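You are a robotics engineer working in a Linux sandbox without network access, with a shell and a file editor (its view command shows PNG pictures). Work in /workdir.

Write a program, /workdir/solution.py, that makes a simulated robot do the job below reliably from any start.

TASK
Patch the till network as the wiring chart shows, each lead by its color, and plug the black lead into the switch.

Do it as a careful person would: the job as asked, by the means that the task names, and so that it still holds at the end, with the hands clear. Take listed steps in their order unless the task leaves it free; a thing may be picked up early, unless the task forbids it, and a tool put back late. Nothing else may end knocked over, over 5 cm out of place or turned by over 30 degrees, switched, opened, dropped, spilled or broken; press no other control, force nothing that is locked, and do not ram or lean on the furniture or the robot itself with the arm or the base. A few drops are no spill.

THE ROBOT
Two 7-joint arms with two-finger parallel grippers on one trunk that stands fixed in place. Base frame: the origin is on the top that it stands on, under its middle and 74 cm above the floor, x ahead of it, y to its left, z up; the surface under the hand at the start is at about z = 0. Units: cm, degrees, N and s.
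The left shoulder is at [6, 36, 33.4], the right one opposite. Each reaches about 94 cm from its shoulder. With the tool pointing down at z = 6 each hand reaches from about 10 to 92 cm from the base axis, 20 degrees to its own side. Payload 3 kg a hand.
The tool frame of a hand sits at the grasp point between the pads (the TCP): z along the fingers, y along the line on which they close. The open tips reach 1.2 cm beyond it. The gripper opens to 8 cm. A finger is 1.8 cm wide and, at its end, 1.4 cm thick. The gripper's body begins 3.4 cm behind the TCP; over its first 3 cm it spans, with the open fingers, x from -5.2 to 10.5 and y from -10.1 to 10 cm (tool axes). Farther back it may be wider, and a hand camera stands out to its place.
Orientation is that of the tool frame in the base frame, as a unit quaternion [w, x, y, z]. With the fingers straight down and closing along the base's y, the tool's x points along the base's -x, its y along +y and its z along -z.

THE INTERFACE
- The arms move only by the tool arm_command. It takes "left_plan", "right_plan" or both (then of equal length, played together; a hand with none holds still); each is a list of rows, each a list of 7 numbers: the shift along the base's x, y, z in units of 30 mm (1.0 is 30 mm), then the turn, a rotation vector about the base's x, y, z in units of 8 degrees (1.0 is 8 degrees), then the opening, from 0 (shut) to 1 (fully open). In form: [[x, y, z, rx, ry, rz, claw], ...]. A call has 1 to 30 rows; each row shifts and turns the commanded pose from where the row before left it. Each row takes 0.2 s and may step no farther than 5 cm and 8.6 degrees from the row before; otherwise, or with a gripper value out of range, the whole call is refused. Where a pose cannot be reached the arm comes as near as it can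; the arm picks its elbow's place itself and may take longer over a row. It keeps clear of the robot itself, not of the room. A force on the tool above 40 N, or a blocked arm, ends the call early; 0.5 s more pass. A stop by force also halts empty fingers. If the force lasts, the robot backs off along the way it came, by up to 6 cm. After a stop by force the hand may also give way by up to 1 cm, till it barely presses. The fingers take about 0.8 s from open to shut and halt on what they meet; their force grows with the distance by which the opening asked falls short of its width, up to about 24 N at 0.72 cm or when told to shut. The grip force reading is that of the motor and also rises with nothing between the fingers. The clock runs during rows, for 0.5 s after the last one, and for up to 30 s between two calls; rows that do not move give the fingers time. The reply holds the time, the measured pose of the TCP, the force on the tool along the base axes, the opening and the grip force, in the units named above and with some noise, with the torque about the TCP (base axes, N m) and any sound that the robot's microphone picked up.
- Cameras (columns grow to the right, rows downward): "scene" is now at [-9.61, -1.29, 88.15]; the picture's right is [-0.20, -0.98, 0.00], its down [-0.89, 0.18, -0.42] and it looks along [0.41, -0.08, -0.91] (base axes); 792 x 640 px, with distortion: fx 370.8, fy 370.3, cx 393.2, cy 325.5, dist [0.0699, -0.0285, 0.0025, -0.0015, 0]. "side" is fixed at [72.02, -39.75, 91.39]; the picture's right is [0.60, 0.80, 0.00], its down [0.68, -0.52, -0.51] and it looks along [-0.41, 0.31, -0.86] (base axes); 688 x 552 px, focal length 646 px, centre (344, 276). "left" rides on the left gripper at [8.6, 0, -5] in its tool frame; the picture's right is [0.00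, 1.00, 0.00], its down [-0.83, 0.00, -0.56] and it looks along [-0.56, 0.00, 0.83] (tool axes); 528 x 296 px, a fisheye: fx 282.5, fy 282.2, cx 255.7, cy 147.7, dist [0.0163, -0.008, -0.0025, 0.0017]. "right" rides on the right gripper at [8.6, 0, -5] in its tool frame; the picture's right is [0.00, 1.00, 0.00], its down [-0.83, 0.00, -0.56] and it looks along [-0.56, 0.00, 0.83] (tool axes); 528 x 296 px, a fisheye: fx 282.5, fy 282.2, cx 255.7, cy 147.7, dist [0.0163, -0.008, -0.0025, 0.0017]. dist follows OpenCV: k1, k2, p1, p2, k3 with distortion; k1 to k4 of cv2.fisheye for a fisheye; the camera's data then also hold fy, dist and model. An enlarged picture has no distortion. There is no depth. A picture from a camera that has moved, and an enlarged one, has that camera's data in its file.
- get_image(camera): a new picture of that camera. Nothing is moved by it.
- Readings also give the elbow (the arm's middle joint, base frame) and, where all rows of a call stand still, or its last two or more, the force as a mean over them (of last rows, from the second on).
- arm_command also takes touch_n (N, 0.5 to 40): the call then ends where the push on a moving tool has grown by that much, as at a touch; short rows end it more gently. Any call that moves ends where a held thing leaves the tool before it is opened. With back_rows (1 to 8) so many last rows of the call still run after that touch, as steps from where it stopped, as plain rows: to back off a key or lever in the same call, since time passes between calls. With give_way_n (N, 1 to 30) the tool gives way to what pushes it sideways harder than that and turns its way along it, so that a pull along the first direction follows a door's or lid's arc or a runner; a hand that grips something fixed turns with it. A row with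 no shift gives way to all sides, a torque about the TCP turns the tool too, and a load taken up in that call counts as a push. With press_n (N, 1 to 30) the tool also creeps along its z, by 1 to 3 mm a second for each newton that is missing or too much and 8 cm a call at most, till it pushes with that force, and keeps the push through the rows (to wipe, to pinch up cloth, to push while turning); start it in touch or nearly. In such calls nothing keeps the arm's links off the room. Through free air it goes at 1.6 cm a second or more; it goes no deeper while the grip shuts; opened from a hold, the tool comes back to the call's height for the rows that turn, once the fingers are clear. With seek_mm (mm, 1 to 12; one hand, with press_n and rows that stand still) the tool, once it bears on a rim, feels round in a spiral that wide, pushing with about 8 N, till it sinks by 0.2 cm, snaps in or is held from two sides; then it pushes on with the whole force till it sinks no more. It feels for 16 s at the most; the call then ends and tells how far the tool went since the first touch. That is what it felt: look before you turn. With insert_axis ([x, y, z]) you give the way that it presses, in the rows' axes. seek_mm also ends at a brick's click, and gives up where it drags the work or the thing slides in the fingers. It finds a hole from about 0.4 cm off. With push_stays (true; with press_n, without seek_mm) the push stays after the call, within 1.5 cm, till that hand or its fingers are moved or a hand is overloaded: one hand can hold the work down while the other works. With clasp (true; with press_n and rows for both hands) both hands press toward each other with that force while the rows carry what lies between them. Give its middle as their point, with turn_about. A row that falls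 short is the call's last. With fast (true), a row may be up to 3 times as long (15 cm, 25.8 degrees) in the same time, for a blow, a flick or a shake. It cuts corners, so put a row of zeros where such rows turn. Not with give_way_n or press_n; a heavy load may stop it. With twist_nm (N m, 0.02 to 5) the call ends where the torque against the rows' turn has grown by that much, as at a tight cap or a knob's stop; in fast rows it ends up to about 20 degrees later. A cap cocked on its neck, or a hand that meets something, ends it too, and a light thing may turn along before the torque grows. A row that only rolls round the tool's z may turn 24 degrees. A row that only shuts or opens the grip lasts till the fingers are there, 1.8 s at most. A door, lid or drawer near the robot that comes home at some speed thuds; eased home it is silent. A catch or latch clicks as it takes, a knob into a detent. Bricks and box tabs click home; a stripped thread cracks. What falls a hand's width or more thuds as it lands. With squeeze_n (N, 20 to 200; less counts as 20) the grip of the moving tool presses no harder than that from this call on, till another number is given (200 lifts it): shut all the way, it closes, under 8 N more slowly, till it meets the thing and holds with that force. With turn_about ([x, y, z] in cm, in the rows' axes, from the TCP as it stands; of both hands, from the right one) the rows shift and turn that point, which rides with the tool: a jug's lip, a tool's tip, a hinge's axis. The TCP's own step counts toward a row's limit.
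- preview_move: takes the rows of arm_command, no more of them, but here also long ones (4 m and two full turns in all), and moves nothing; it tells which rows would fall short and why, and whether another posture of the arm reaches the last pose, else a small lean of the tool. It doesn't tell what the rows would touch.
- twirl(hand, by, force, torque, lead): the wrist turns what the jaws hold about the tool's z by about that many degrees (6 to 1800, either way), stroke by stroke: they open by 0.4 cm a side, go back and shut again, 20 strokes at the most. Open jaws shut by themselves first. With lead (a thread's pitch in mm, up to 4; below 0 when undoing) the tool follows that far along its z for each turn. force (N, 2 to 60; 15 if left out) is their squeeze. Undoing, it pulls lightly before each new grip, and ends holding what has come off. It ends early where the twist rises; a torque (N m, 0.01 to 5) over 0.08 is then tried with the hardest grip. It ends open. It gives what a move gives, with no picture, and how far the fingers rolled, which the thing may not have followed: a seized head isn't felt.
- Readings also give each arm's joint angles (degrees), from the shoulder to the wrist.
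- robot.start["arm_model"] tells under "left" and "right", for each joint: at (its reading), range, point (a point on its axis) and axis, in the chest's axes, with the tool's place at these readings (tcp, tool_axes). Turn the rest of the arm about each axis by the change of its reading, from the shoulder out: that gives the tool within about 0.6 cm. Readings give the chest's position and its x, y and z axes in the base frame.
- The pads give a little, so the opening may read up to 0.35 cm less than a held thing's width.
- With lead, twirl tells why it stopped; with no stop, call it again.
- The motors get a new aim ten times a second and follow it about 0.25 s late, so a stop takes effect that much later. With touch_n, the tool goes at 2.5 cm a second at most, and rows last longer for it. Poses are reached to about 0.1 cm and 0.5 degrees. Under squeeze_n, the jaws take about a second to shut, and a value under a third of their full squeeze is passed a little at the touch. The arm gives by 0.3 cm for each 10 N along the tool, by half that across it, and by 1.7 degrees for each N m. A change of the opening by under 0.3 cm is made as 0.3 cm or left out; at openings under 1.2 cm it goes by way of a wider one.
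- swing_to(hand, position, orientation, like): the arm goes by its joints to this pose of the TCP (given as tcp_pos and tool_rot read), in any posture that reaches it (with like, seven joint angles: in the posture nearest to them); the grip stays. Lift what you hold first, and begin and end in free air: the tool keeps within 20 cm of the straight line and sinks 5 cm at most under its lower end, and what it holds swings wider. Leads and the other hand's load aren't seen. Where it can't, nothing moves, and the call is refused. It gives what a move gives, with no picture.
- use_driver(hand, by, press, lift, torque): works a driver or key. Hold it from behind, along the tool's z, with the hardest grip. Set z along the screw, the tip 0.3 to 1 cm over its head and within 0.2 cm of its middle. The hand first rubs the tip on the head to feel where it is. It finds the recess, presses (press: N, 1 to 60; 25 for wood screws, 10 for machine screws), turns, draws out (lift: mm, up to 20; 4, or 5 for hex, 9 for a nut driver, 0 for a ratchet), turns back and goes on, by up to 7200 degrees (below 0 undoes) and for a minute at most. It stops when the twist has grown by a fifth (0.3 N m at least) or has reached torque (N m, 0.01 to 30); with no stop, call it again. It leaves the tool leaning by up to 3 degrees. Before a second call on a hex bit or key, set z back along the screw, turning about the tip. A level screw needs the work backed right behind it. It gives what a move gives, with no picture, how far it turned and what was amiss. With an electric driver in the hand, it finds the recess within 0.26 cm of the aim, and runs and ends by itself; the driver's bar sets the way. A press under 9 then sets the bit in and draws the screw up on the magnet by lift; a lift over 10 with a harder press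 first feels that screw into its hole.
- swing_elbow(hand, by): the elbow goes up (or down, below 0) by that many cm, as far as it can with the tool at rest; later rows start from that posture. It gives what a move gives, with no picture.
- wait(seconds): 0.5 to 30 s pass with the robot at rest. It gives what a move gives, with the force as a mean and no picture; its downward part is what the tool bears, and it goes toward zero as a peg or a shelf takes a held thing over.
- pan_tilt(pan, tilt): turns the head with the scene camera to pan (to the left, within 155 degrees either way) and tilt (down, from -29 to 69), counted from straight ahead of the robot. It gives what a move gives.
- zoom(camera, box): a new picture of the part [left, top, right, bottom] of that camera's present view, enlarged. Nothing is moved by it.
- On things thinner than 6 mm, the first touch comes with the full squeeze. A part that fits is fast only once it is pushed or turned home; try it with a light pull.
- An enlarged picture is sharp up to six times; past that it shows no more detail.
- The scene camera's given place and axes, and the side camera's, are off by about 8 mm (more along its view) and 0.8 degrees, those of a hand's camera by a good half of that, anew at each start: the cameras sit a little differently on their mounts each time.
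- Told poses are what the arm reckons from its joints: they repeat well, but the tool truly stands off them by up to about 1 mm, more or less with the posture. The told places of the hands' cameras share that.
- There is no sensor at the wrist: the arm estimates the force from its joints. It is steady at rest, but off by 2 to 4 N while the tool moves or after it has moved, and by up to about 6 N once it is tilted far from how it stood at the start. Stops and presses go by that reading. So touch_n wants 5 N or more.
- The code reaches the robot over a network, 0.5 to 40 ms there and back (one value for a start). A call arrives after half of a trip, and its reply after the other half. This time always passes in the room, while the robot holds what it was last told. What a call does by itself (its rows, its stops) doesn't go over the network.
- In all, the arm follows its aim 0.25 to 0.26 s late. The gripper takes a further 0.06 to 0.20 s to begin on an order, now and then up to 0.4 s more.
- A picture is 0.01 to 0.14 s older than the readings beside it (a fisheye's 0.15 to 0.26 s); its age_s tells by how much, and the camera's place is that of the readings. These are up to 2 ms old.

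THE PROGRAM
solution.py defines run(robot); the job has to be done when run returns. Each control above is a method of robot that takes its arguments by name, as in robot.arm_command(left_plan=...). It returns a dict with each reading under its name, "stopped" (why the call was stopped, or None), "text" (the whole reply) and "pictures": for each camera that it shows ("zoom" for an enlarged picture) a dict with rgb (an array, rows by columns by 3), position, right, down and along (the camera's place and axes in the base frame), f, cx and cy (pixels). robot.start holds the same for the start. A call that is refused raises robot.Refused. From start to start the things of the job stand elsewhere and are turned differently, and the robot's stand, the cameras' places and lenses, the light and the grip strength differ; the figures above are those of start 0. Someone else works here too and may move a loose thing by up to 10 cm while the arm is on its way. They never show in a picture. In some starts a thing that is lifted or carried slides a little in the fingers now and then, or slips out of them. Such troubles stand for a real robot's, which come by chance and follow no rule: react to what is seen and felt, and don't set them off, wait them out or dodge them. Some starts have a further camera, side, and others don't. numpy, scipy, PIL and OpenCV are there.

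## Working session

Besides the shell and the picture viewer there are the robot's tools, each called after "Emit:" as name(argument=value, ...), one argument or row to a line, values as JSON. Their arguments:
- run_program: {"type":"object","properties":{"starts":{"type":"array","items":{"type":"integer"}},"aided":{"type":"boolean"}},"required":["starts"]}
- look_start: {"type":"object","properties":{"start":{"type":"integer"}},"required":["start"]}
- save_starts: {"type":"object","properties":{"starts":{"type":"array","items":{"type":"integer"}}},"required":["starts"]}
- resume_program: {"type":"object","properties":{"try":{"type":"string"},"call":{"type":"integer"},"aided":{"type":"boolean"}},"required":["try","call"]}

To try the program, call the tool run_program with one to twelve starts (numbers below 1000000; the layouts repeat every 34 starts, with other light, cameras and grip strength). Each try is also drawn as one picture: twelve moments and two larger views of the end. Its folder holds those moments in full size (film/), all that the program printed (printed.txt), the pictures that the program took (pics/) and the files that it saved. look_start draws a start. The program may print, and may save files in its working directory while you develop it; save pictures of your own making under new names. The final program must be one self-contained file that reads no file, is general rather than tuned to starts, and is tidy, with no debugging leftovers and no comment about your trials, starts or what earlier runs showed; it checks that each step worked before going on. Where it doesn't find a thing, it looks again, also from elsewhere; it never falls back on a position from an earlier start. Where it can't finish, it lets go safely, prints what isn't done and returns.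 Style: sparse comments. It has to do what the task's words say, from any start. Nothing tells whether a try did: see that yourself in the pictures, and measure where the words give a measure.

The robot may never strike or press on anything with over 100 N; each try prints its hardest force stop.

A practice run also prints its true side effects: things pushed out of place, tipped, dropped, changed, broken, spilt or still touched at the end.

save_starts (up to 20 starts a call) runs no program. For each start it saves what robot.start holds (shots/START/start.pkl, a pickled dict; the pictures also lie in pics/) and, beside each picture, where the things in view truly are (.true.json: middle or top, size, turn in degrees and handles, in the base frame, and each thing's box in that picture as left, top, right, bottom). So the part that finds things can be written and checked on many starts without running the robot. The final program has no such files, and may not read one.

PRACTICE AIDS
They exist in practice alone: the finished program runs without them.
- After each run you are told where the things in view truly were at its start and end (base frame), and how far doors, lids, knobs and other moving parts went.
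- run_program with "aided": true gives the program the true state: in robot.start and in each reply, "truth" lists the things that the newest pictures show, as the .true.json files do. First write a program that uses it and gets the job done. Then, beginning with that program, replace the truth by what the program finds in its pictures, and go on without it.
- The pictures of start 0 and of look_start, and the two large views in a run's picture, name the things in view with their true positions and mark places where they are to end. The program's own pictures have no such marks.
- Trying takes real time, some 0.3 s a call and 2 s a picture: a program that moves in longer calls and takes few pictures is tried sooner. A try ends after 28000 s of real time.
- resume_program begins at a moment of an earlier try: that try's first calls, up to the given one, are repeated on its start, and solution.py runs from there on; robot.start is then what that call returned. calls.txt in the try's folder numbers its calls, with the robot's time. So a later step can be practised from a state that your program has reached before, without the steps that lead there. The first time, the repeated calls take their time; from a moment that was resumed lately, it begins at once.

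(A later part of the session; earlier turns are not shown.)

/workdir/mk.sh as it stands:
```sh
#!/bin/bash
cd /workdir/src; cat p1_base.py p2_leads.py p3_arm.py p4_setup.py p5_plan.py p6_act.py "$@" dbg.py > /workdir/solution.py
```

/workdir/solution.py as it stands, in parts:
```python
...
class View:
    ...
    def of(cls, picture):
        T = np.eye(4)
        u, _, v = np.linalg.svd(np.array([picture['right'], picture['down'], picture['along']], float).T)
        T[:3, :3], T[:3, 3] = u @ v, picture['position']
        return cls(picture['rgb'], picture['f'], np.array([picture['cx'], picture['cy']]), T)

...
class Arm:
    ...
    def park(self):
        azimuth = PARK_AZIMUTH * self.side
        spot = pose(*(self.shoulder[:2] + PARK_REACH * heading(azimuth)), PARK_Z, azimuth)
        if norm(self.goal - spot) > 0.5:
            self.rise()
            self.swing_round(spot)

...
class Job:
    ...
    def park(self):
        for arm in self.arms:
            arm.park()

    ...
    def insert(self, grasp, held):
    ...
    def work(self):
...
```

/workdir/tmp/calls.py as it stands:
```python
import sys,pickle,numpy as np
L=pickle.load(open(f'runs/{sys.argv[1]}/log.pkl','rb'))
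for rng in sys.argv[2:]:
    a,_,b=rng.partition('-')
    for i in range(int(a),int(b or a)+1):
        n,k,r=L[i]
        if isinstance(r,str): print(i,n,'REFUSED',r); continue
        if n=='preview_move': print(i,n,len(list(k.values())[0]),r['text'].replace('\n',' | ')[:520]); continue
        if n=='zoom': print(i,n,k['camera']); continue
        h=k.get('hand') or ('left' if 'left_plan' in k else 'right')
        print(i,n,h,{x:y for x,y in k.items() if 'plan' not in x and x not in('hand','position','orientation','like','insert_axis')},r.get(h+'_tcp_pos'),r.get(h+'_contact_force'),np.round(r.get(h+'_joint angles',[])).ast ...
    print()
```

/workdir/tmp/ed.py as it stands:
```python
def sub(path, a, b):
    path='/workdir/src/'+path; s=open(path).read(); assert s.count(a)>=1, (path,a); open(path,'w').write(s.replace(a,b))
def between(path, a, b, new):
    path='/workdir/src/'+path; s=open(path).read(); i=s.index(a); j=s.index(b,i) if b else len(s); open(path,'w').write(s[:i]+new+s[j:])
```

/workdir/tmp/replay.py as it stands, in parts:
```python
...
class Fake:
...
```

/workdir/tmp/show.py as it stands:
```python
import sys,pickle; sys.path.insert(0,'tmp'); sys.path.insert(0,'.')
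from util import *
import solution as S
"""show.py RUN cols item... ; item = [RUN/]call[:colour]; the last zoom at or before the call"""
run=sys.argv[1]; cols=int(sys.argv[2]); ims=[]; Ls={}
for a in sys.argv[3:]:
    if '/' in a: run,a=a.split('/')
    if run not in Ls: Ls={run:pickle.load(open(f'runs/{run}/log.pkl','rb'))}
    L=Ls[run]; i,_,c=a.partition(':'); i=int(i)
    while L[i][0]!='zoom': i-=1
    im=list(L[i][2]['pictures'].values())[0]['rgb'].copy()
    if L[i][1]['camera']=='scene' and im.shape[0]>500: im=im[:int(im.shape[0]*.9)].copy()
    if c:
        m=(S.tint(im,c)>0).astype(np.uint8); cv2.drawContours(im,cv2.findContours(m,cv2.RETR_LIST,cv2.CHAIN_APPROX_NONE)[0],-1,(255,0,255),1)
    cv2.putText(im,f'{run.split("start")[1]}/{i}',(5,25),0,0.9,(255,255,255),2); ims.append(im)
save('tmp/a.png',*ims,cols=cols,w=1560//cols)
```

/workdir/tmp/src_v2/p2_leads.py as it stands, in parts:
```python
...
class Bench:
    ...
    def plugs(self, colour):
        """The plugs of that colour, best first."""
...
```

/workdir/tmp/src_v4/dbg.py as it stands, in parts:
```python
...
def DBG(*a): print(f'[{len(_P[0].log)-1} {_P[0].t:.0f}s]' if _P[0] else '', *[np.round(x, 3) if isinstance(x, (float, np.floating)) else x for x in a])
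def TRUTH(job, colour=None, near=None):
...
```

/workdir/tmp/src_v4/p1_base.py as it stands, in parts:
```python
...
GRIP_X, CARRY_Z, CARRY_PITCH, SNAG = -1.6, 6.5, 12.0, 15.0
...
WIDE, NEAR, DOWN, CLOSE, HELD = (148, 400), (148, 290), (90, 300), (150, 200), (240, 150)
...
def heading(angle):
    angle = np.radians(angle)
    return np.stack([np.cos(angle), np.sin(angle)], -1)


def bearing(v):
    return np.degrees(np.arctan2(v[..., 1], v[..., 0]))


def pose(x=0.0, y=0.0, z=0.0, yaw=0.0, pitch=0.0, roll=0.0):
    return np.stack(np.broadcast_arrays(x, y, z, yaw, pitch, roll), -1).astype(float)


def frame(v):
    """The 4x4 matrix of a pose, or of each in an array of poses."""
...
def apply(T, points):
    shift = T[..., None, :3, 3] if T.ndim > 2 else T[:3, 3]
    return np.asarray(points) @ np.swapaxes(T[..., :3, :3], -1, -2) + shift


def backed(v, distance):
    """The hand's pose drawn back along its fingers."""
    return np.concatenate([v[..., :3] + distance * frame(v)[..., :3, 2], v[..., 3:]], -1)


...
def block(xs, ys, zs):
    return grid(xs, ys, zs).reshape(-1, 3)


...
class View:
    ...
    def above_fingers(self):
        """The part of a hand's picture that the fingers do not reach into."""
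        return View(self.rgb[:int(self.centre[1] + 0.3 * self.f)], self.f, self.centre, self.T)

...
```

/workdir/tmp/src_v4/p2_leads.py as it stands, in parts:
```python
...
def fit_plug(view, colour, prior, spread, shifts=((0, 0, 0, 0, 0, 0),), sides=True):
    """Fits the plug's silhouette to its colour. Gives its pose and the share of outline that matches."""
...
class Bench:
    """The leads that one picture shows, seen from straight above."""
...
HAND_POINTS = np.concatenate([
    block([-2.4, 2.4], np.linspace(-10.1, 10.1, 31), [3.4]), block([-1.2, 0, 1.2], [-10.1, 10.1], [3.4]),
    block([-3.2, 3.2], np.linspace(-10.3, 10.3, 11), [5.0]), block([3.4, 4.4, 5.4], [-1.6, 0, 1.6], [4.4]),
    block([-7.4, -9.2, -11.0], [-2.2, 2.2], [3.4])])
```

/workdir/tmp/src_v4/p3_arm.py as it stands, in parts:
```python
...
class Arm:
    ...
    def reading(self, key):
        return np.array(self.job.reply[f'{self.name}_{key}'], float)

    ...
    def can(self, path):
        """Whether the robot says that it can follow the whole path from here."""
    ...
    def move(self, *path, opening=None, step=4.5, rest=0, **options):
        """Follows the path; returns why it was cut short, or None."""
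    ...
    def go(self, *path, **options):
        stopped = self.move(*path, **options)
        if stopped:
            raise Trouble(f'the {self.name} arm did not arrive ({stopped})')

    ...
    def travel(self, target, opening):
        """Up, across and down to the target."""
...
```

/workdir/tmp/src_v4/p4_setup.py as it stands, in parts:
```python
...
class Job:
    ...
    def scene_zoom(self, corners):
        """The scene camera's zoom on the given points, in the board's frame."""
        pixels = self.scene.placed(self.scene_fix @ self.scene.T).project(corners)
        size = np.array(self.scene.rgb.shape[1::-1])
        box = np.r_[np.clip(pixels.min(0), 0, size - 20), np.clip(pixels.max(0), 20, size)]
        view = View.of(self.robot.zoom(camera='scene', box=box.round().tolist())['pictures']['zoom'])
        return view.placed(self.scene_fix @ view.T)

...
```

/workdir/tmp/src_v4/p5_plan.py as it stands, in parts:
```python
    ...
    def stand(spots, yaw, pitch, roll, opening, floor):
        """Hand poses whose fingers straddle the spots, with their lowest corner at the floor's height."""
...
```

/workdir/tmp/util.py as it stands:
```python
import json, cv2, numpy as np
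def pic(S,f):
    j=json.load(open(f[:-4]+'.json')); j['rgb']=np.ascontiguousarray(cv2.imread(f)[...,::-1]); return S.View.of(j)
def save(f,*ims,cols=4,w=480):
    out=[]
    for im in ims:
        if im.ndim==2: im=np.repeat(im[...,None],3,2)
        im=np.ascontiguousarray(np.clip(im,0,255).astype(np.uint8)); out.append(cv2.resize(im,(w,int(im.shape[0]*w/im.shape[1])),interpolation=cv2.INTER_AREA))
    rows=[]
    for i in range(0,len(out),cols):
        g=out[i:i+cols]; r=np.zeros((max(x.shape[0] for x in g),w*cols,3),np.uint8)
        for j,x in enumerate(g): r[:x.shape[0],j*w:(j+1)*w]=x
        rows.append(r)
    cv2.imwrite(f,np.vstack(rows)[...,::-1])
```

View /workdir/tmp/a.png

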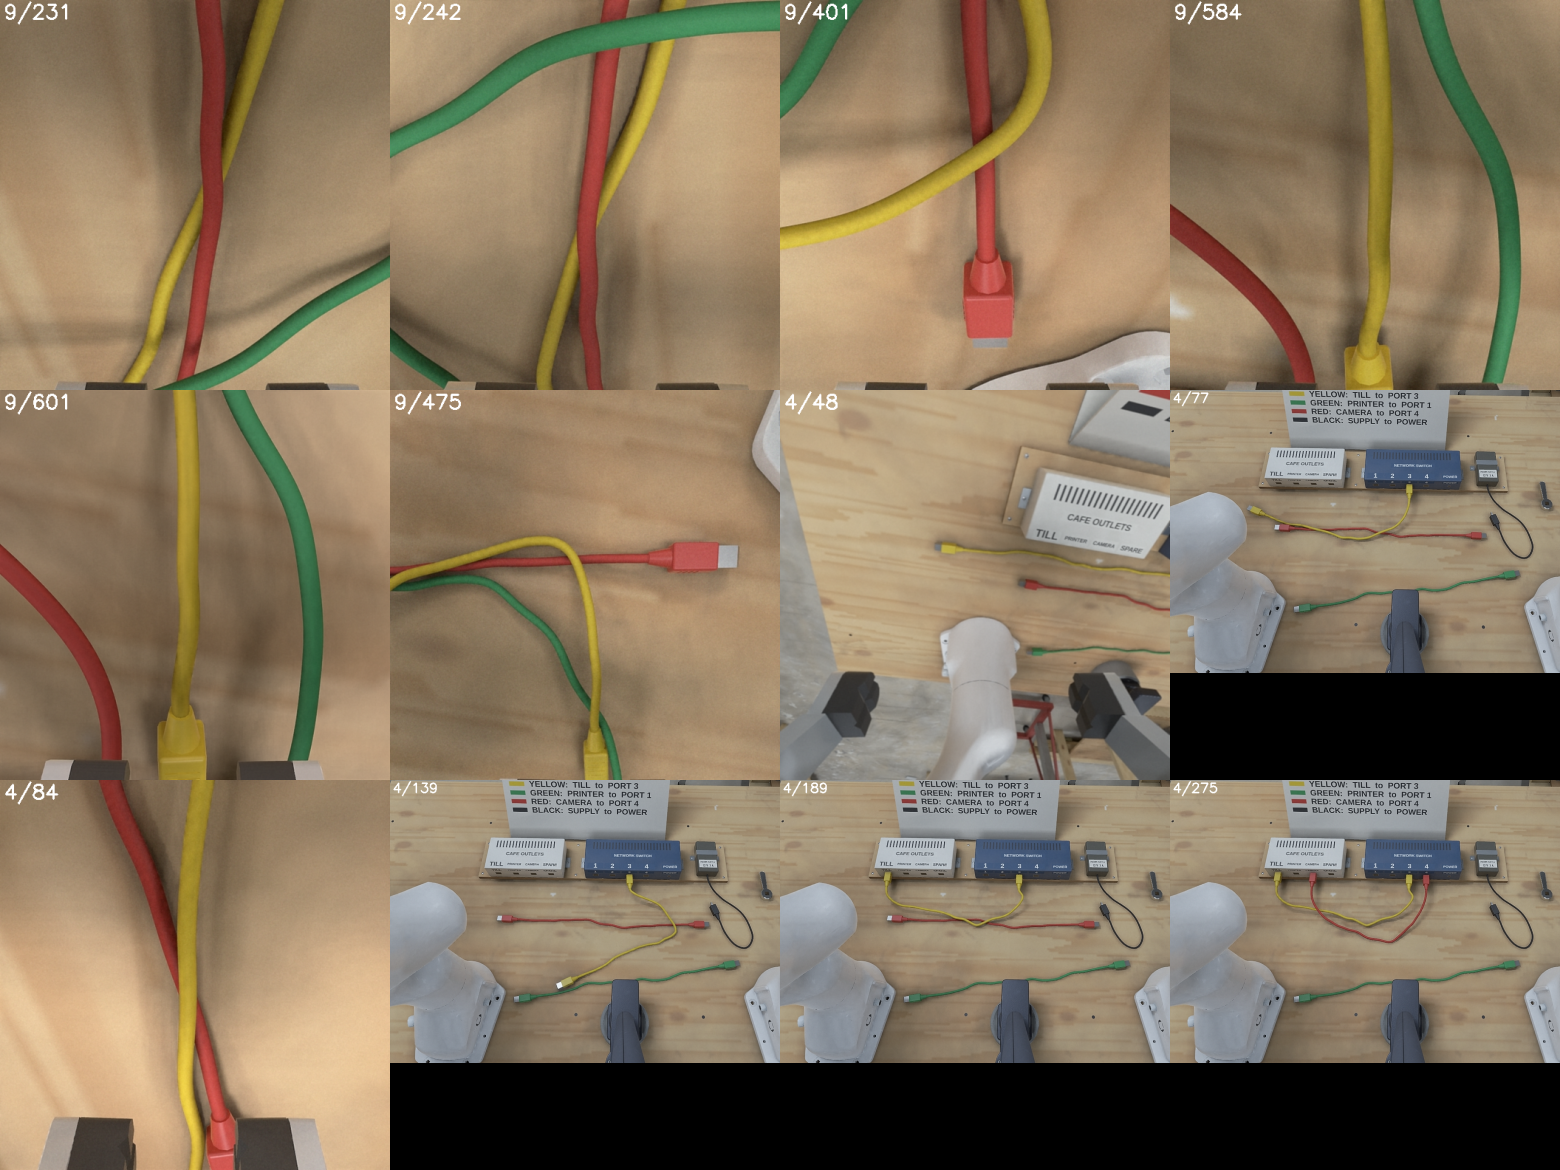

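```bash
cd /workdir && cat src/x3.py | head -20; cat > tmp/state.py <<'E'
"""state.py RUN CALL : writes src/st.py with the job's state at that call, for resume_program"""
import sys, importlib.util, io, contextlib; sys.path.insert(0,'tmp')
from replay import *
run,call=sys.argv[1],int(sys.argv[2])
sp=importlib.util.spec_from_file_location('S',f'runs/{run}/solution.py'); S=importlib.util.module_from_spec(sp); sys.modules['S']=S; sp.loader.exec_module(S)
J=[]; I=S.Job.__init__
def init(s,r): J.append(s); I(s,r)
S.Job.__init__=init
r=Fake('runs/'+run,call)
try:
    with contextlib.redirect_stdout(io.StringIO()): S.run(r)
except End: pass
j=J[0]; L=lambda a:np.round(a,5).tolist()
open('src/st.py','w').write(f'''

def restored(robot):
    robot.start.setdefault('chest position', {L(r.start['chest position'])})
    for k, v in {({k:v for k,v in j.reply.items() if k.startswith(('left_','right_'))})}.items(): robot.start.setdefault(k, v)
    job = Job(robot)
    job.board, job.ports, job.scene_fix = np.array({L(j.board)}), np.array({L(j.ports)}), np.array({L(j.scene_fix)})
    job.arms[0].mount, job.arms[1].mount = np.array({L(j.arms[0].mount)}), np.array({L(j.arms[1].mount)})
    job.wiring, job.plugged, job.home = {j.wiring}, {j.plugged or 'set()'}, {j.home or 'set()'}
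    job.scene = View.of(robot.get_image(camera='scene')['pictures']['scene'])
    return job


def run(robot):
    job = restored(robot)
    job.work()
    job.park()
''')
print(j.plugged,j.home,r.i)
E
python3 tmp/state.py 017_start4 307; head -3 runs/017_start4/calls.txt; sed -n 300,312p runs/017_start4/calls.txt | cut -c1-100;  python3 tmp/calls.py 017_start4 304-309 | cut -c1-100
```

```text
def run(robot):
    job = Job(robot)
    left, right = job.arms
    for arm in job.arms:
        arm.move(np.r_[arm.aim[:2], max(arm.aim[2], PARK_Z), arm.aim[3:]])
    job.park()
    def pv(arm, path):
        rows = np.array(arm.rows(path, 4.5)); merged = []
        for group in np.array_split(rows, min(len(rows), 30)):
            turn = Rotation.identity()
            for row in group: turn = Rotation.from_rotvec(8.0 * row[3:6], degrees=True) * turn
            merged.append(np.r_[group[:, :3].sum(0), turn.as_rotvec(degrees=True) / 8.0, group[-1, 6]].tolist())
        return robot.preview_move(**{f'{arm.name}_plan': merged})['text']
    def limit(mover, centre, direction, yaw, low, show=False):
        lo, hi, why = 8.0, 34.0, ''
        for _ in range(5):
            r = (lo + hi) / 2
            xy = centre + r * heading(direction)
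{0, 2, 6, 7} {0, 2, 6, 7} 308
1 1.0 s arm_command
2 1.9 s arm_command
3 4.0 s swing_to
300 495.5 s arm_command
301 496.6 s preview_move
302 501.7 s arm_command
303 504.4 s arm_command
304 505.3 s arm_command
305 508.4 s arm_command
306 510.8 s swing_to
307 513.1 s swing_to
308 513.2 s zoom
309 516.8 s swing_to
310 519.1 s swing_to
311 519.1 s preview_move
312 521.2 s arm_command
304 arm_command left {} [19.18, -5.87, 1.36] [1.0, 0.7, 2.2] [73, 25, 0, 146, 2, 10, -8] None
305 arm_command left {} [19.14, -5.89, 33.01] [0.9, 0.8, -1.2] [74, -18, -1, 139, 0, 60, -5] None
306 swing_to left {} [46.49, 24.94, 35.51] [0.3, -0.3, -0.8] [15, -23, 0, 139, 0, 64, -3] None
307 swing_to left {} [35.65, 62.79, 37.98] [1.9, -0.7, -0.3] [-41, -28, -1, 140, 0, 69, 0] None
308 zoom scene
309 swing_to left {} [51.27, 24.28, 35.47] [0.3, 0.8, -0.1] [13, -15, 1, 132, 0, 63, -3] None
```

```bash
cd /workdir && cat > src/x4.py <<'E'


def run(robot):
    job = restored(robot)
    arm = job.arms[0]
    place = pose(-12.45, -50.6, 0.7, -76)
    def look(place):
        over = pose(*apply(frame(place), [GRIP_X, 0, 0])[:2], 7.3, place[3])
        if arm.goal[2] > 20: arm.travel(over, 2.0)
        else: arm.go(np.r_[arm.aim[:2], 7.3, arm.aim[3:]], over, rest=2, opening=2.0)
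        view = arm.look(CLOSE)
        bench = Bench(view.above_fingers(), (place[0] - 11, place[0] + 11), (place[1] - 11, place[1] + 11), 0.1, set())
        seen = min(bench.plugs['green'], key=lambda p: norm(p.pose[:2] - place[:2]))
        place, match = fit_plug(view, 'green', seen.pose, [1, 1, 0.08, 15, 3, 4])
        DBG('fit', place, match, TRUTH(job, 'green'))
        return place, seen.cable
    for shift in (0.8, -0.8, -0.8, 0.5, 1.1):
        place, cable = look(place)
        hand = pose(*cable[6], 1.2 + 0.25, bearing(cable[4] - cable[8]))
        side = pose(*(shift * heading(hand[3] + 90)))
        arm.go(backed(hand, 2), opening=0.0, rest=2)
        aim = hand + np.r_[(arm.aim - arm.at)[:3], 0, 0, 0]
        DBG('down', arm.move(aim, step=0.4, touch_n=18, rest=2), arm.at - hand, arm.force)
        DBG('roll', shift, arm.move(aim + side, step=0.15, touch_n=18, rest=2), arm.at - hand, arm.force, side)
        arm.look(HELD)
        arm.move(backed(arm.aim, 1), step=0.5)
    look(place)
E
./mk.sh st.py x4.py
```

```text
(no output)
```

Emit:
resume_program(
  try="017_start4",
  call=307,
  aided=true,
)

```text
start 4: the program crashed; ended at 521 s after 6 calls; force stops 1, the hardest at 49 N; side effects: none; picture: runs/018_start4/film.png
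truly, at the start (base frame, cm): yellow patch lead middle [29.5, 22.8, 0.3]; yellow plug middle [28.5, 46.6, 0.7], turned 2.0 degrees; yellow plug middle [30.5, -1.1, 0.7], turned -178.0 degrees; green patch lead middle [9.2, -1.0, 0.3]; green plug middle [4.9, 22.5, 0.7], turned 10.0 degrees; green plug middle [13.3, -24.5, 0.7], turned -170.0 degrees; red patch lead middle [23.1, 6.2, 0.3]; red plug middle [23.6, 30.1, 0.7], turned -1.0 degrees; red plug middle [22.5, -17.7, 0.7], turned 179.0 degrees; black power lead middle [25.0, -25.8, 0.6]; black plug middle [27.1, -21.7, 0.7], turned -71.0 degrees; wiring chart middle [56.3, 10.6, 13.3], turned -90.0 degrees; line laser middle [107.5, -30.0, -10.5], turned -90.0 degrees; chrome spout nut middle [38.6, -43.0, 0.6], turned -90.0 degrees; faucet lever middle [33.6, -35.2, 0.8], turned 0.0 degrees; chrome valve cover middle [38.6, -50.5, 1.6], turned -90.0 degrees
truly, at the end (base frame, cm): yellow patch lead middle [25.6, 14.4, 2.0]; yellow plug middle [33.8, -0.7, 3.4], turned -91.0 degrees; green patch lead middle [12.5, 4.7, 0.7]; green plug middle [1.4, 25.8, 0.8], turned -61.0 degrees; green plug middle [21.6, -17.4, 0.8], turned 105.0 degrees; red patch lead middle [23.2, 8.7, 1.7]; red plug middle [33.9, 23.3, 3.4], turned -90.0 degrees; red plug middle [33.8, -4.9, 3.4], turned -90.0 degrees; black power lead middle [25.0, -25.8, 0.6]; black plug middle [27.1, -21.7, 0.7], turned -71.0 degrees; faucet lever middle [33.6, -35.2, 0.8], turned 0.0 degrees; blue index button middle [23.0, -43.0, 0.6], turned -90.0 degrees; red valve cartridge middle [30.8, -43.0, 2.7], turned -70.0 degrees; chrome spout nut middle [38.6, -43.0, 0.6], turned -90.0 degrees; rubber valve seat middle [23.0, -50.5, 0.8],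 turned -90.0 degrees; bonnet nut middle [30.8, -50.5, 0.8], turned -90.0 degrees
[6 521s] fit [-12.46 -50.58   0.46 -76.3    9.17  -0.49] 0.936 [('green', array([-32.55,  -6.  ,   0.79,  29.14,  -1.  ])), ('green', array([ -13.35,  -49.6 ,    0.79, -164.86,    0.  ]))]
real 6 cpu 0 calls 7
Traceback (most recent call last):
  File "solution.py", line 1455, in run
    try: _run(p)
         ~~~~^^^
  File "solution.py", line 1414, in run
    hand = pose(*cable[6], 1.2 + 0.25, bearing(cable[4] - cable[8]))
                                                          ~~~~~^^^
IndexError: index 8 is out of bounds for axis 0 with size 7
```

```bash
cd /workdir && python3 - <<'E'
import sys; sys.path.insert(0,'tmp')
from ed import *
sub('src/x4.py',"hand = pose(*cable[6], 1.2 + 0.25, bearing(cable[4] - cable[8]))","hand = pose(*cable[5], 1.2 + 0.25, bearing(cable[2] - cable[6]))")
sub('src/x4.py',"apply(frame(place), [GRIP_X, 0, 0])[:2]","apply(frame(place), [-3.5, 0, 0])[:2]")
E
./mk.sh st.py x4.py
```

```text
Traceback (most recent call last):
  File "<stdin>", line 3, in <module>
  File "/workdir/tmp/ed.py", line 2, in sub
    path='/workdir/src/'+path; s=open(path).read(); assert s.count(a)>=1, (path,a); open(path,'w').write(s.replace(a,b))
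                                 ~~~~^^^^^^
FileNotFoundError: [Errno 2] No such file or directory: '/workdir/src/src/x4.py'
```

Emit:
resume_program(
  try="017_start4",
  call=307,
  aided=true,
)

```text
start 4: the program crashed; ended at 521 s after 6 calls; force stops 0; side effects: none; picture: runs/019_start4/film.png
truly, at the start (base frame, cm): yellow patch lead middle [29.5, 22.8, 0.3]; yellow plug middle [28.5, 46.6, 0.7], turned 2.0 degrees; yellow plug middle [30.5, -1.1, 0.7], turned -178.0 degrees; green patch lead middle [9.2, -1.0, 0.3]; green plug middle [4.9, 22.5, 0.7], turned 10.0 degrees; green plug middle [13.3, -24.5, 0.7], turned -170.0 degrees; red patch lead middle [23.1, 6.2, 0.3]; red plug middle [23.6, 30.1, 0.7], turned -1.0 degrees; red plug middle [22.5, -17.7, 0.7], turned 179.0 degrees; black power lead middle [25.0, -25.8, 0.6]; black plug middle [27.1, -21.7, 0.7], turned -71.0 degrees; wiring chart middle [56.3, 10.6, 13.3], turned -90.0 degrees; line laser middle [107.5, -30.0, -10.5], turned -90.0 degrees; chrome spout nut middle [38.6, -43.0, 0.6], turned -90.0 degrees; faucet lever middle [33.6, -35.2, 0.8], turned 0.0 degrees; chrome valve cover middle [38.6, -50.5, 1.6], turned -90.0 degrees
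truly, at the end (base frame, cm): yellow patch lead middle [25.6, 14.4, 2.0]; yellow plug middle [33.9, 32.1, 3.4], turned -88.0 degrees; yellow plug middle [33.8, -0.7, 3.4], turned -91.0 degrees; green patch lead middle [12.5, 4.7, 0.7]; green plug middle [1.4, 25.8, 0.8], turned -61.0 degrees; green plug middle [21.6, -17.4, 0.8], turned 105.0 degrees; red patch lead middle [23.2, 8.7, 1.7]; red plug middle [33.9, 23.3, 3.4], turned -90.0 degrees; red plug middle [33.8, -4.9, 3.4], turned -90.0 degrees; black power lead middle [25.0, -25.8, 0.6]; black plug middle [27.1, -21.7, 0.7], turned -71.0 degrees; faucet lever middle [33.6, -35.2, 0.8], turned 0.0 degrees; blue index button middle [23.0, -43.0, 0.6], turned -90.0 degrees; red valve cartridge middle [30.8, -43.0, 2.7], turned -70.0 degrees; chrome spout nut middle [38.6, -43.0, 0.6], turned -90.0 degrees; rubber valve seat middle [23.0, -50.5, 0.8], turned -90.0 degrees
[6 521s] fit [-12.46 -50.58   0.46 -76.31   9.2   -0.5 ] 0.927 [('green', array([-32.55,  -6.  ,   0.79,  29.14,  -1.  ])), ('green', array([ -13.35,  -49.6 ,    0.79, -164.86,    0.  ]))]
real 6 cpu 0 calls 7
Traceback (most recent call last):
  File "solution.py", line 1455, in run
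    try: _run(p)
         ~~~~^^^
  File "solution.py", line 1414, in run
    hand = pose(*cable[6], 1.2 + 0.25, bearing(cable[4] - cable[8]))
                                                          ~~~~~^^^
IndexError: index 8 is out of bounds for axis 0 with size 7
```

```bash
cd /workdir && python3 - <<'E'
import sys; sys.path.insert(0,'tmp')
from ed import *
sub('x4.py',"hand = pose(*cable[6], 1.2 + 0.25, bearing(cable[4] - cable[8]))","hand = pose(*cable[5], 1.2 + 0.25, bearing(cable[2] - cable[6]))")
sub('x4.py',"apply(frame(place), [GRIP_X, 0, 0])[:2]","apply(frame(place), [-3.5, 0, 0])[:2]")
E
./mk.sh st.py x4.py; grep -c "cable\[5\], 1.2" solution.py
```

```text
1
```

Emit:
resume_program(
  try="017_start4",
  call=307,
  aided=true,
)

```text
start 4: the program ran to its end; ended at 563 s after 41 calls; force stops 0; side effects: none; picture: runs/020_start4/film.png
truly, at the start (base frame, cm): yellow patch lead middle [29.5, 22.8, 0.3]; yellow plug middle [28.5, 46.6, 0.7], turned 2.0 degrees; yellow plug middle [30.5, -1.1, 0.7], turned -178.0 degrees; green patch lead middle [9.2, -1.0, 0.3]; green plug middle [4.9, 22.5, 0.7], turned 10.0 degrees; green plug middle [13.3, -24.5, 0.7], turned -170.0 degrees; red patch lead middle [23.1, 6.2, 0.3]; red plug middle [23.6, 30.1, 0.7], turned -1.0 degrees; red plug middle [22.5, -17.7, 0.7], turned 179.0 degrees; black power lead middle [25.0, -25.8, 0.6]; black plug middle [27.1, -21.7, 0.7], turned -71.0 degrees; wiring chart middle [56.3, 10.6, 13.3], turned -90.0 degrees; line laser middle [107.5, -30.0, -10.5], turned -90.0 degrees; chrome spout nut middle [38.6, -43.0, 0.6], turned -90.0 degrees; faucet lever middle [33.6, -35.2, 0.8], turned 0.0 degrees; chrome valve cover middle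 [38.6, -50.5, 1.6], turned -90.0 degrees
truly, at the end (base frame, cm): yellow patch lead middle [25.6, 14.4, 2.0]; yellow plug middle [33.9, 32.1, 3.4], turned -88.0 degrees; yellow plug middle [33.8, -0.7, 3.4], turned -91.0 degrees; green patch lead middle [12.6, 4.2, 0.7]; green plug middle [1.5, 25.5, 0.8], turned -59.0 degrees; green plug middle [22.8, -17.4, 0.8], turned 110.0 degrees; red patch lead middle [23.2, 8.7, 1.7]; red plug middle [33.9, 23.3, 3.4], turned -90.0 degrees; red plug middle [33.8, -4.9, 3.4], turned -90.0 degrees; black power lead middle [25.0, -25.8, 0.6]; black plug middle [27.1, -21.7, 0.7], turned -71.0 degrees; faucet lever middle [33.6, -35.2, 0.8], turned 0.0 degrees; blue index button middle [23.0, -43.0, 0.6], turned -90.0 degrees; red valve cartridge middle [30.8, -43.0, 2.7], turned -70.0 degrees; chrome spout nut middle [38.6, -43.0, 0.6], turned -90.0 degrees; rubber valve seat middle [23.0, -50.5, 0.8], turned -90.0 degrees
29.14,  -1.  ])), ('green', array([ -13.35,  -49.6 ,    0.79, -164.86,    0.  ]))]
[8 525s] down None [ 0.01 -0.    0.21 -0.12  0.09  0.07] [-2.02  6.3  16.5 ]
[9 527s] roll 0.8 None [ 0.76  0.17  0.24 -0.12  0.25  0.04] [0.1 0.6 3.7] [0.75 0.27 0.   0.   0.   0.  ]
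[13 530s] fit [-10.78 -50.18   0.46 -65.1   11.56   0.08] 0.907 [('green', array([-32.57,  -5.98,   0.79,  32.14,   0.  ])), ('green', array([ -11.82,  -49.29,    0.79, -155.86,    0.  ]))]
[15 533s] down None [-0.02 -0.02  0.26 -0.06 -0.    0.  ] [0.1 0.8 3.6]
[16 535s] roll -0.8 None [-0.58 -0.39  0.24  0.04  0.2   0.12] [3.1  1.91 5.1 ] [-0.7  -0.39  0.    0.    0.    0.  ]
[20 538s] fit [-11.67 -50.65   0.54 -66.27  10.36  -0.49] 0.963 [('green', array([-32.56,  -6.19,   0.79,  31.14,   0.  ])), ('green', array([ -12.62,  -49.78,    0.79, -156.86,    0.  ]))]
[22 542s] down None [ 0.04 -0.08  0.26  0.13  0.13  0.22] [2.2  0.71 7.  ]
[23 544s] roll -0.8 None [-0.59 -0.41  0.26  0.29  0.13  0.22] [4.19 2.71 6.  ] [-0.72 -0.35  0.    0.    0.    0.  ]
[27 546s] fit [-12.53 -51.04   0.62 -66.67   8.71  -1.33] 0.954 [('green', array([-32.46,  -6.29,   0.79,  31.14,   0.  ])), ('green', array([ -13.42,  -50.27,    0.79, -157.86,    0.  ]))]
   # 29 stopped in row 8 (left hand): the force on the tool changed by as much as was asked []
[29 550s] down stopped in row 8 (left hand): the force on the tool changed by as much as was asked; the commanded pose now lies on the row's line, as far along as the tool got [ 0.05 -0.03  0.3   0.1   0.06 -0.1 ] [1.6 0.8 2.6]
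[30 552s] roll 0.5 None [ 0.24 -0.02  0.24 -0.16  0.18 -0.29] [-2.6  -1.11  9.5 ] [0.45 0.22 0.   0.   0.   0.  ]
[34 554s] fit [-12.15 -50.93   0.58 -69.58   4.2    1.51] 0.917 [('green', array([-32.47,  -6.28,   0.79,  32.14,   0.  ])), ('green', array([ -13.13,  -50.15,    0.79, -159.86,    0.  ]))]
   # 36 stopped in row 6 (left hand): the force on the tool changed by as much as was asked []
[36 558s] down stopped in row 6 (left hand): the force on the tool changed by as much as was asked; the commanded pose now lies on the row's line, as far along as the tool got [ 0.04 -0.1   0.28  0.12 -0.    0.  ] [-0.6  1.4  3.9]
[37 560s] roll 1.1 None [ 0.88  0.33  0.24 -0.04  0.22 -0.13] [-4.4  -1.71  7.5 ] [0.99 0.48 0.   0.   0.   0.  ]
[41 563s] fit [-11.24 -50.41   0.59 -69.66   3.4    1.77] 0.872 [('green', array([-32.46,  -6.29,   0.79,  31.14,   0.  ])), ('green', array([ -12.13,  -49.65,    0.79, -159.86,    0.  ]))]
real 65 cpu 2 calls 42
```

```bash
cd /workdir && cat > src/x4.py <<'E'


def run(robot):
    job = restored(robot)
    arm = job.arms[0]
    place = pose(-12.45, -50.6, 0.7, -76)
    def look(place):
        over = pose(*apply(frame(place), [-3.5, 0, 0])[:2], 12, place[3])
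        if arm.goal[2] > 20: arm.travel(over, 2.0)
        else: arm.go(np.r_[arm.aim[:2], 12, arm.aim[3:]], over, rest=2, opening=2.0)
        view = arm.look(DOWN)
        bench = Bench(view.above_fingers(), (place[0] - 11, place[0] + 11), (place[1] - 13, place[1] + 13), 0.1, set())
        seen = min(bench.plugs['green'], key=lambda p: norm(p.pose[:2] - place[:2]))
        place, match = fit_plug(view, 'green', seen.pose, [1, 1, 0.08, 15, 3, 4])
        DBG('fit', place, match, len(seen.cable), TRUTH(job, 'green')[1:])
        return place, seen.cable
    for n, sign, roll, pitch in ((9, 1, 62, -25), (9, -1, 62, -25), (9, -1, 62, -25), (6, 1, 50, -30), (6, 1, 50, -30)):
        place, cable = look(place)
        n = min(n, len(cable) - 3)
        hand = job.stand(np.array([[*cable[n], 0.3]]), np.array([bearing(cable[n - 2] - cable[n + 2])]), 0, -5 * sign, 2.0, 0.06)[0]
        turned = np.r_[hand[:2], 0, hand[3], pitch, sign * roll]
        turned[2] = 1.0 - apply(frame(turned), HAND_POINTS)[:, 2].min()
        high = np.r_[hand[:2], turned[2] + 0.5, hand[3:]]
        if not arm.can([backed(hand, 2), hand, high, turned]):
            DBG('cannot', sign, turned); continue
        arm.go(backed(hand, 2), opening=2.0, rest=2)
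        aim = hand + np.r_[(arm.aim - arm.at)[:3], 0, 0, 0]
        arm.move(aim, step=0.5, touch_n=12)
        arm.move(opening=0.0)
        DBG('width', arm.reading('gripper_width'), turned)
        DBG('twist', arm.move(high, turned, step=1.5, rest=2), arm.at - turned, arm.force)
        arm.look(NEAR); DBG(TRUTH(job, 'green')[1:])
        job.scene_zoom(block([-25, -2], [-35, -62], [0]))
        arm.move(opening=2.5)
        arm.move(backed(arm.aim, 3), step=1.5)
    look(place)
E
./mk.sh st.py x4.py; python3 -c "import solution"
```

```text
(no output)
```

Emit:
resume_program(
  try="017_start4",
  call=307,
  aided=true,
)

```text
start 4: the program crashed; ended at 557 s after 33 calls; force stops 1, the hardest at 40 N; side effects: none; picture: runs/021_start4/film.png
truly, at the start (base frame, cm): yellow patch lead middle [29.5, 22.8, 0.3]; yellow plug middle [28.5, 46.6, 0.7], turned 2.0 degrees; yellow plug middle [30.5, -1.1, 0.7], turned -178.0 degrees; green patch lead middle [9.2, -1.0, 0.3]; green plug middle [4.9, 22.5, 0.7], turned 10.0 degrees; green plug middle [13.3, -24.5, 0.7], turned -170.0 degrees; red patch lead middle [23.1, 6.2, 0.3]; red plug middle [23.6, 30.1, 0.7], turned -1.0 degrees; red plug middle [22.5, -17.7, 0.7], turned 179.0 degrees; black power lead middle [25.0, -25.8, 0.6]; black plug middle [27.1, -21.7, 0.7], turned -71.0 degrees; wiring chart middle [56.3, 10.6, 13.3], turned -90.0 degrees; line laser middle [107.5, -30.0, -10.5], turned -90.0 degrees; chrome spout nut middle [38.6, -43.0, 0.6], turned -90.0 degrees; faucet lever middle [33.6, -35.2, 0.8], turned 0.0 degrees; chrome valve cover middle [38.6, -50.5, 1.6], turned -90.0 degrees
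truly, at the end (base frame, cm): yellow patch lead middle [25.6, 14.4, 2.0]; yellow plug middle [33.9, 32.1, 3.4], turned -88.0 degrees; yellow plug middle [33.8, -0.7, 3.4], turned -91.0 degrees; green patch lead middle [17.6, -2.1, 0.7]; green plug middle [5.7, 18.7, 0.8], turned -58.0 degrees; green plug middle [30.4, -22.3, 1.2], turned -166.0 degrees; red patch lead middle [23.2, 8.7, 1.7]; red plug middle [33.9, 23.3, 3.4], turned -90.0 degrees; red plug middle [33.8, -4.9, 3.4], turned -91.0 degrees; black power lead middle [25.1, -25.9, 0.6]; black plug middle [27.1, -21.7, 0.7], turned -71.0 degrees; faucet lever middle [33.6, -35.2, 0.8], turned 0.0 degrees; red valve cartridge middle [30.8, -43.0, 2.7], turned -70.0 degrees; blue index button middle [23.0, -43.0, 0.6], turned -90.0 degrees; chrome spout nut middle [38.6, -43.0, 0.6], turned -90.0 degrees; bonnet nut middle [30.8, -50.5, 0.8], turned -90.0 degrees
[6 521s] fit [-12.54 -50.4    0.52 -77.07   1.41   0.51] 0.82 19 [('green', array([ -13.35,  -49.6 ,    0.79, -164.86,    0.  ]))]
[7 521s] cannot 1 [-14.73 -42.78   8.65 -70.25 -25.    62.  ]
[9 523s] fit [-12.55 -50.4    0.53 -77.44   0.59   0.47] 0.862 20 [('green', array([ -13.35,  -49.6 ,    0.79, -164.86,    0.  ]))]
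[13 527s] width 0.36 [-14.9  -42.88   8.65 -69.97 -25.   -62.  ]
[14 533s] twist None [-0.07 -0.07 -0.03 -0.07  0.01 -0.01] [ 0.8  1.6 -2.8]
[15 533s] [('green', array([-13.49, -48.51,   4.49,  13.14, -36.  ]))]
[20 538s] fit [ -6.19 -52.23   0.42 -54.8    6.53  -0.8 ] 0.907 29 [('green', array([  -7.25,  -51.59,    0.79, -143.86,    0.  ]))]
[24 543s] width 0.41 [-11.08 -45.99   8.65 -51.24 -25.   -62.  ]
   # 25 stopped in row 19 (left hand): the force on the tool passed its limit at 40 N (the readings are from after the []
[25 547s] twist stopped in row 19 (left hand): the force on the tool passed its limit at 40 N (the readings are from after the stop); the commanded pose is now the measured one [ 0.03 -0.13  0.2   0.35  2.25  6.21] [ 1.8  1.  -3. ]
[26 547s] [('green', array([ -7.89, -50.86,   5.09,  38.14, -33.  ]))]
[31 552s] fit [ -4.82 -53.     0.78 119.88  -2.28   2.42] 0.457 4 [('green', array([ -3.81, -54.91,   1.19, -75.86,   7.  ]))]
[32 552s] cannot 1 [ -3.96 -55.26   7.01   0.   -30.    50.  ]
real 53 cpu 2 calls 34
Traceback (most recent call last):
  File "solution.py", line 1464, in run
    try: _run(p)
         ~~~~^^^
  File "solution.py", line 1413, in run
    place, cable = look(place)
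                   ~~~~^^^^^^^
  File "solution.py", line 1405, in look
    else: arm.go(np.r_[arm.aim[:2], 12, arm.aim[3:]], over, rest=2, opening=2.0)
          ~~~~~~^^^^^^^^^^^^^^^^^^^^^^^^^^^^^^^^^^^^^^^^^^^^^^^^^^^^^^^^^^^^^^^^
  File "solution.py", line 648, in go
    raise Trouble(f'the {self.name} arm did not arrive ({stopped})')
<run_path>.Trouble: the left arm did not arrive (out of reach)
```

```bash
cd /workdir && python3 tmp/show.py 021_start4 4 9 15 16 20 26 27 31; python3 tmp/calls.py 021_start4 13-33 | cut -c1-260
```

```text
13 arm_command left {} [19.42, -10.82, 1.48] [0.9, 0.8, 2.0] [79, 28, -4, 137, -11, 16, 15] None
14 arm_command left {} [19.41, -10.89, 8.63] [0.8, 1.6, -2.8] [41, 36, 15, 118, 48, 74, -33] None
15 zoom left
16 zoom scene
17 arm_command left {} [19.42, -10.89, 8.63] [0.8, 1.4, -2.7] [41, 36, 15, 118, 48, 74, -33] None
18 arm_command left {} [21.78, -10.53, 9.98] [-7.9, 1.3, -1.3] [40, 35, 14, 117, 46, 76, -32] None
19 arm_command left {} [21.03, -14.9, 12.01] [1.7, 0.9, 0.2] [68, 17, 6, 131, -3, 32, -2] None
20 zoom left
21 preview_move 19 every row is in reach
22 arm_command left {} [23.19, -14.03, 3.4] [0.7, -0.8, 1.7] [77, 30, -5, 128, -5, 24, 26] None
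23 arm_command left {'touch_n': 12} [23.21, -14.0, 1.53] [-0.4, -0.4, 1.4] [77, 32, -5, 128, -5, 22, 26] None
24 arm_command left {} [23.21, -14.0, 1.54] [-0.4, -0.3, 1.2] [77, 32, -5, 128, -5, 22, 26] None
25 arm_command left {} [23.33, -14.08, 8.86] [1.8, 1.0, -3.0] [36, 33, 20, 121, 57, 60, -29] stopped in row 19 (left hand): the force on the tool passed its limit at 40 N (the readings are from after the stop); the commanded pose is now the me
26 zoom left
27 zoom scene
28 arm_command left {} [23.32, -14.09, 8.86] [1.6, 1.3, -3.0] [36, 33, 20, 121, 56, 59, -28] None
29 arm_command left {} [25.52, -13.09, 10.5] [-2.6, -0.5, -1.7] [34, 31, 19, 120, 55, 62, -28] None
30 arm_command left {} [26.21, -17.33, 12.05] [1.3, 1.0, -0.6] [66, 22, 3, 123, -2, 35, 16] None
31 zoom left
32 preview_move 22 left hand would fall short: row 21, 22 (row 21: the arm is stretched; short by 0.1 cm and 5.0 degrees; no clear posture reaches the last pose from here; it does with the tool turned by [-27.0, -14.0, -3.0] degrees about the base axes)
33 arm_command left {} [29.71, -21.93, 12.03] [-0.1, 1.7, 0.2] [96, 34, -30, 110, 24, 43, 119] None
```

View /workdir/tmp/a.png

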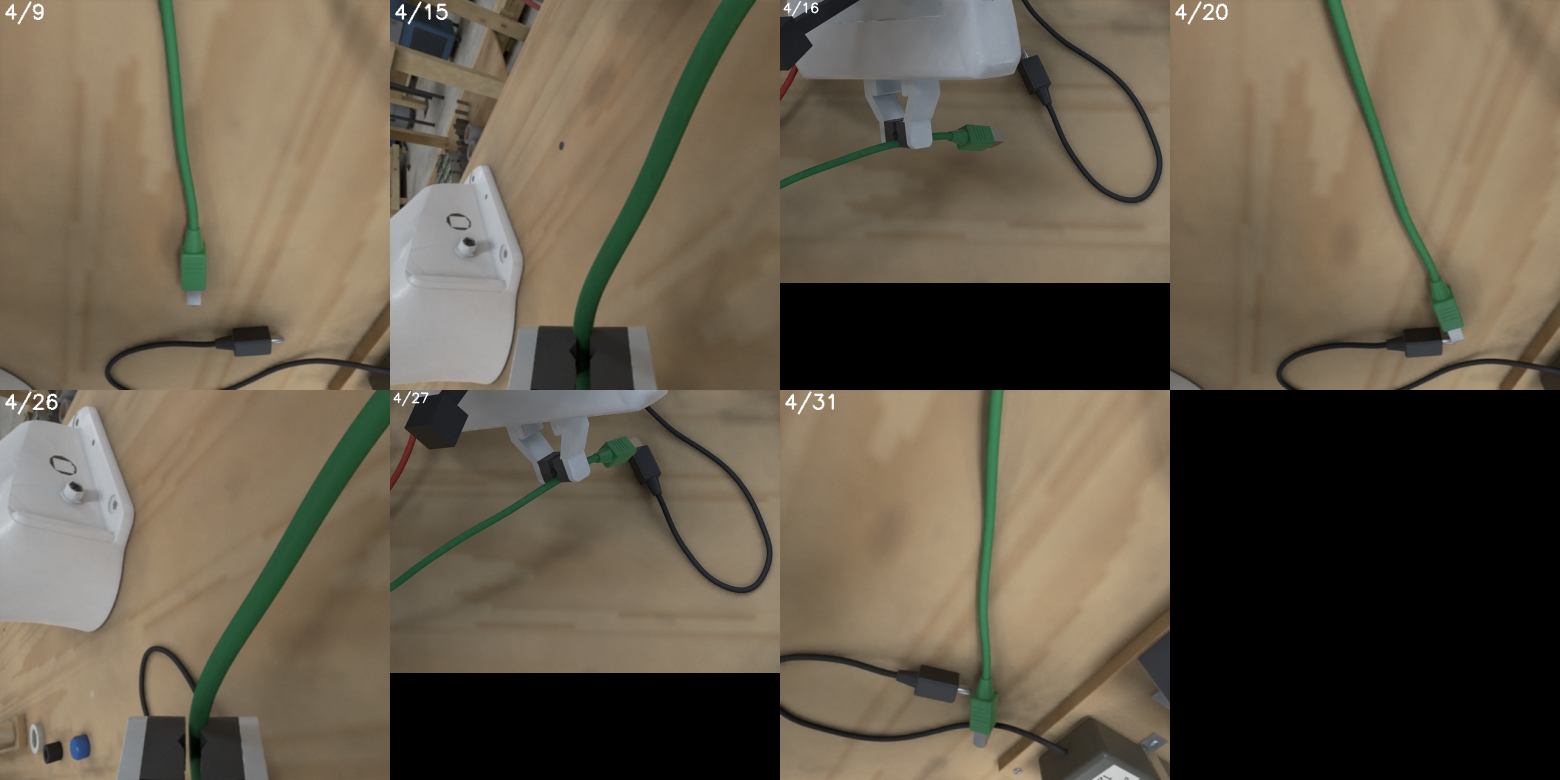

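```bash
cd /workdir && cat > src/x4.py <<'E'


def run(robot):
    job = restored(robot)
    arm = job.arms[0]
    place = pose(-12.45, -50.6, 0.7, -76)
    def look(place):
        over = pose(*apply(frame(place), [-3.5, 0, 0])[:2], 14, place[3])
        if arm.goal[2] > 28: arm.travel(over, 2.0)
        else: arm.go(np.r_[arm.aim[:2], 14, arm.aim[3:]], over, rest=2, opening=2.0)
        view = arm.look(DOWN)
        bench = Bench(view.above_fingers(), (place[0] - 13, place[0] + 13), (place[1] - 13, place[1] + 15), 0.1, set())
        seen = min(bench.plugs['green'], key=lambda p: norm(p.pose[:2] - place[:2]))
        place, match = fit_plug(view, 'green', seen.pose, [1, 1, 0.08, 15, 3, 4])
        DBG('fit', place, match, len(seen.cable), [t[1] for t in TRUTH(job, 'green')])
        return place, seen.cable
    for n, height, roll in ((8, 15, 20), (8, 15, -20), (8, 25, 20), (8, 25, -20), (14, 25, 20), (14, 25, -20), (5, 25, 20), (5, 25, -20)):
        place, cable = look(place)
        n = min(n, len(cable) - 3)
        hand = job.stand(np.array([[*cable[n], 0.3]]), np.array([bearing(cable[n - 2] - cable[n + 2])]), 0, 0, 2.0, 0.06)[0]
        down = pose(-15, -42, 2.3, -80, 0, roll)
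        arm.go(backed(hand, 2), opening=2.0, rest=2)
        aim = hand + np.r_[(arm.aim - arm.at)[:3], 0, 0, 0]
        arm.move(aim, step=0.5, touch_n=12)
        arm.move(opening=0.0)
        DBG('width', arm.reading('gripper_width'), n, height, roll)
        arm.move(hand + pose(z=3), pose(-15, -38, height, -80), step=2.5, rest=2)
        arm.move(down + pose(0, -2, 3), down, step=2.5, rest=1)
        arm.move(opening=3.5)
        arm.move(backed(arm.aim, 3), step=1.5)
        place = pose(-14, -50, 0.7, -80)
    look(place)
E
./mk.sh st.py x4.py; python3 -c "import solution"
```

```text
(no output)
```

Emit:
resume_program(
  try="017_start4",
  call=307,
  aided=true,
)

```text
start 4: the program ran to its end; ended at 634 s after 78 calls; force stops 0; side effects: net green lead a is still touched; picture: runs/022_start4/film.png
truly, at the start (base frame, cm): yellow patch lead middle [29.5, 22.8, 0.3]; yellow plug middle [28.5, 46.6, 0.7], turned 2.0 degrees; yellow plug middle [30.5, -1.1, 0.7], turned -178.0 degrees; green patch lead middle [9.2, -1.0, 0.3]; green plug middle [4.9, 22.5, 0.7], turned 10.0 degrees; green plug middle [13.3, -24.5, 0.7], turned -170.0 degrees; red patch lead middle [23.1, 6.2, 0.3]; red plug middle [23.6, 30.1, 0.7], turned -1.0 degrees; red plug middle [22.5, -17.7, 0.7], turned 179.0 degrees; black power lead middle [25.0, -25.8, 0.6]; black plug middle [27.1, -21.7, 0.7], turned -71.0 degrees; wiring chart middle [56.3, 10.6, 13.3], turned -90.0 degrees; line laser middle [107.5, -30.0, -10.5], turned -90.0 degrees; chrome spout nut middle [38.6, -43.0, 0.6], turned -90.0 degrees; faucet lever middle [33.6, -35.2, 0.8], turned 0.0 degrees; chrome valve cover middle [38.6, -50.5, 1.6], turned -90.0 degrees
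truly, at the end (base frame, cm): yellow patch lead middle [25.6, 14.4, 2.0]; yellow plug middle [33.9, 32.0, 3.4], turned -88.0 degrees; yellow plug middle [33.8, -0.7, 3.4], turned -91.0 degrees; green patch lead middle [15.6, 7.4, 0.7]; green plug middle [2.4, 26.0, 0.8], turned -123.0 degrees; green plug middle [20.0, -15.5, 0.7], turned 3.0 degrees; red patch lead middle [23.2, 8.8, 1.6]; red plug middle [33.9, 23.3, 3.4], turned -89.0 degrees; red plug middle [33.8, -4.9, 3.4], turned -92.0 degrees; black power lead middle [25.0, -25.8, 0.6]; black plug middle [27.1, -21.7, 0.7], turned -71.0 degrees; faucet lever middle [33.6, -35.2, 0.8], turned 0.0 degrees; blue index button middle [23.0, -43.0, 0.6], turned -90.0 degrees; red valve cartridge middle [30.8, -43.0, 2.7], turned -70.0 degrees; chrome spout nut middle [38.6, -43.0, 0.6], turned -90.0 degrees; faucet leaflet middle [55.4, -73.0, 13.3], turned -90.0 degrees
[6 521s] fit [-12.55 -50.36   0.53 -77.38   0.81   0.64] 0.741 20 [array([-32.55,  -6.  ,   0.79,  29.14,  -1.  ]), array([ -13.35,  -49.6 ,    0.79, -164.86,    0.  ])]
[9 525s] width 0.36 8 15 20
[15 535s] fit [-13.85 -49.6    0.45 -87.49   4.14  -0.65] 0.793 19 [array([-33.31,  -5.62,   0.79,  39.14,  -1.  ]), array([ -14.57,  -48.55,    0.79, -179.86,    0.  ])]
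[18 539s] width 0.36 8 15 -20
[24 548s] fit [-14.22 -49.8    0.44 -86.51   4.73   0.13] 0.786 19 [array([-33.41,  -5.62,   0.79,  39.14,  -1.  ]), array([ -14.87,  -48.76,    0.79, -178.86,    0.  ])]
[27 552s] width 0.36 8 25 20
[33 562s] fit [-14.19 -49.71   0.51 -93.     1.98   4.72] 0.5 19 [array([-31.67,  -7.37,   0.79,  60.14,  -1.  ]), array([ -14.86,  -48.89,    0.79, -166.86,    0.  ])]
[36 566s] width 0.36 8 25 -20
[42 576s] fit [-14.44 -49.73   0.45 -91.44   4.72   0.46] 0.759 19 [array([-31.16,  -6.78,   0.79,  58.14,  -1.  ]), array([ -15.07,  -48.66,    0.79, -178.86,    0.  ])]
[45 580s] width 0.36 14 25 20
[51 590s] fit [-12.94 -52.75   0.45 -86.81   4.79  -0.17] 0.761 25 [array([-29.16,  -7.75,   0.79,  46.14,  -1.  ]), array([ -13.65,  -51.77,    0.79, -167.86,    0.  ])]
[54 594s] width 0.36 14 25 -20
[60 604s] fit [-13.54 -52.99   0.67 -88.08  -1.02   2.58] 0.972 26 [array([-27.8 ,  -8.02,   0.69, -62.86,   1.  ]), array([-13.67, -51.65,   0.69,  91.14,   0.  ])]
[63 609s] width 0.41 5 25 20
[69 619s] fit [-13.52 -48.05   0.58 -85.66  -1.37   1.28] 0.964 16 [array([-30.24,  -6.46,   0.79, -26.86,   2.  ]), array([-13.72, -46.65,   0.69,  94.14,   0.  ])]
[72 624s] width 0.36 5 25 -20
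[78 634s] fit [-14.25 -48.32   0.64 -86.72  -0.91   0.59] 0.938 16 [array([-31.57,  -6.42,   0.79, -32.86,   3.  ]), array([-14.41, -46.95,   0.69,  93.14,   0.  ])]
real 152 cpu 3 calls 79
```

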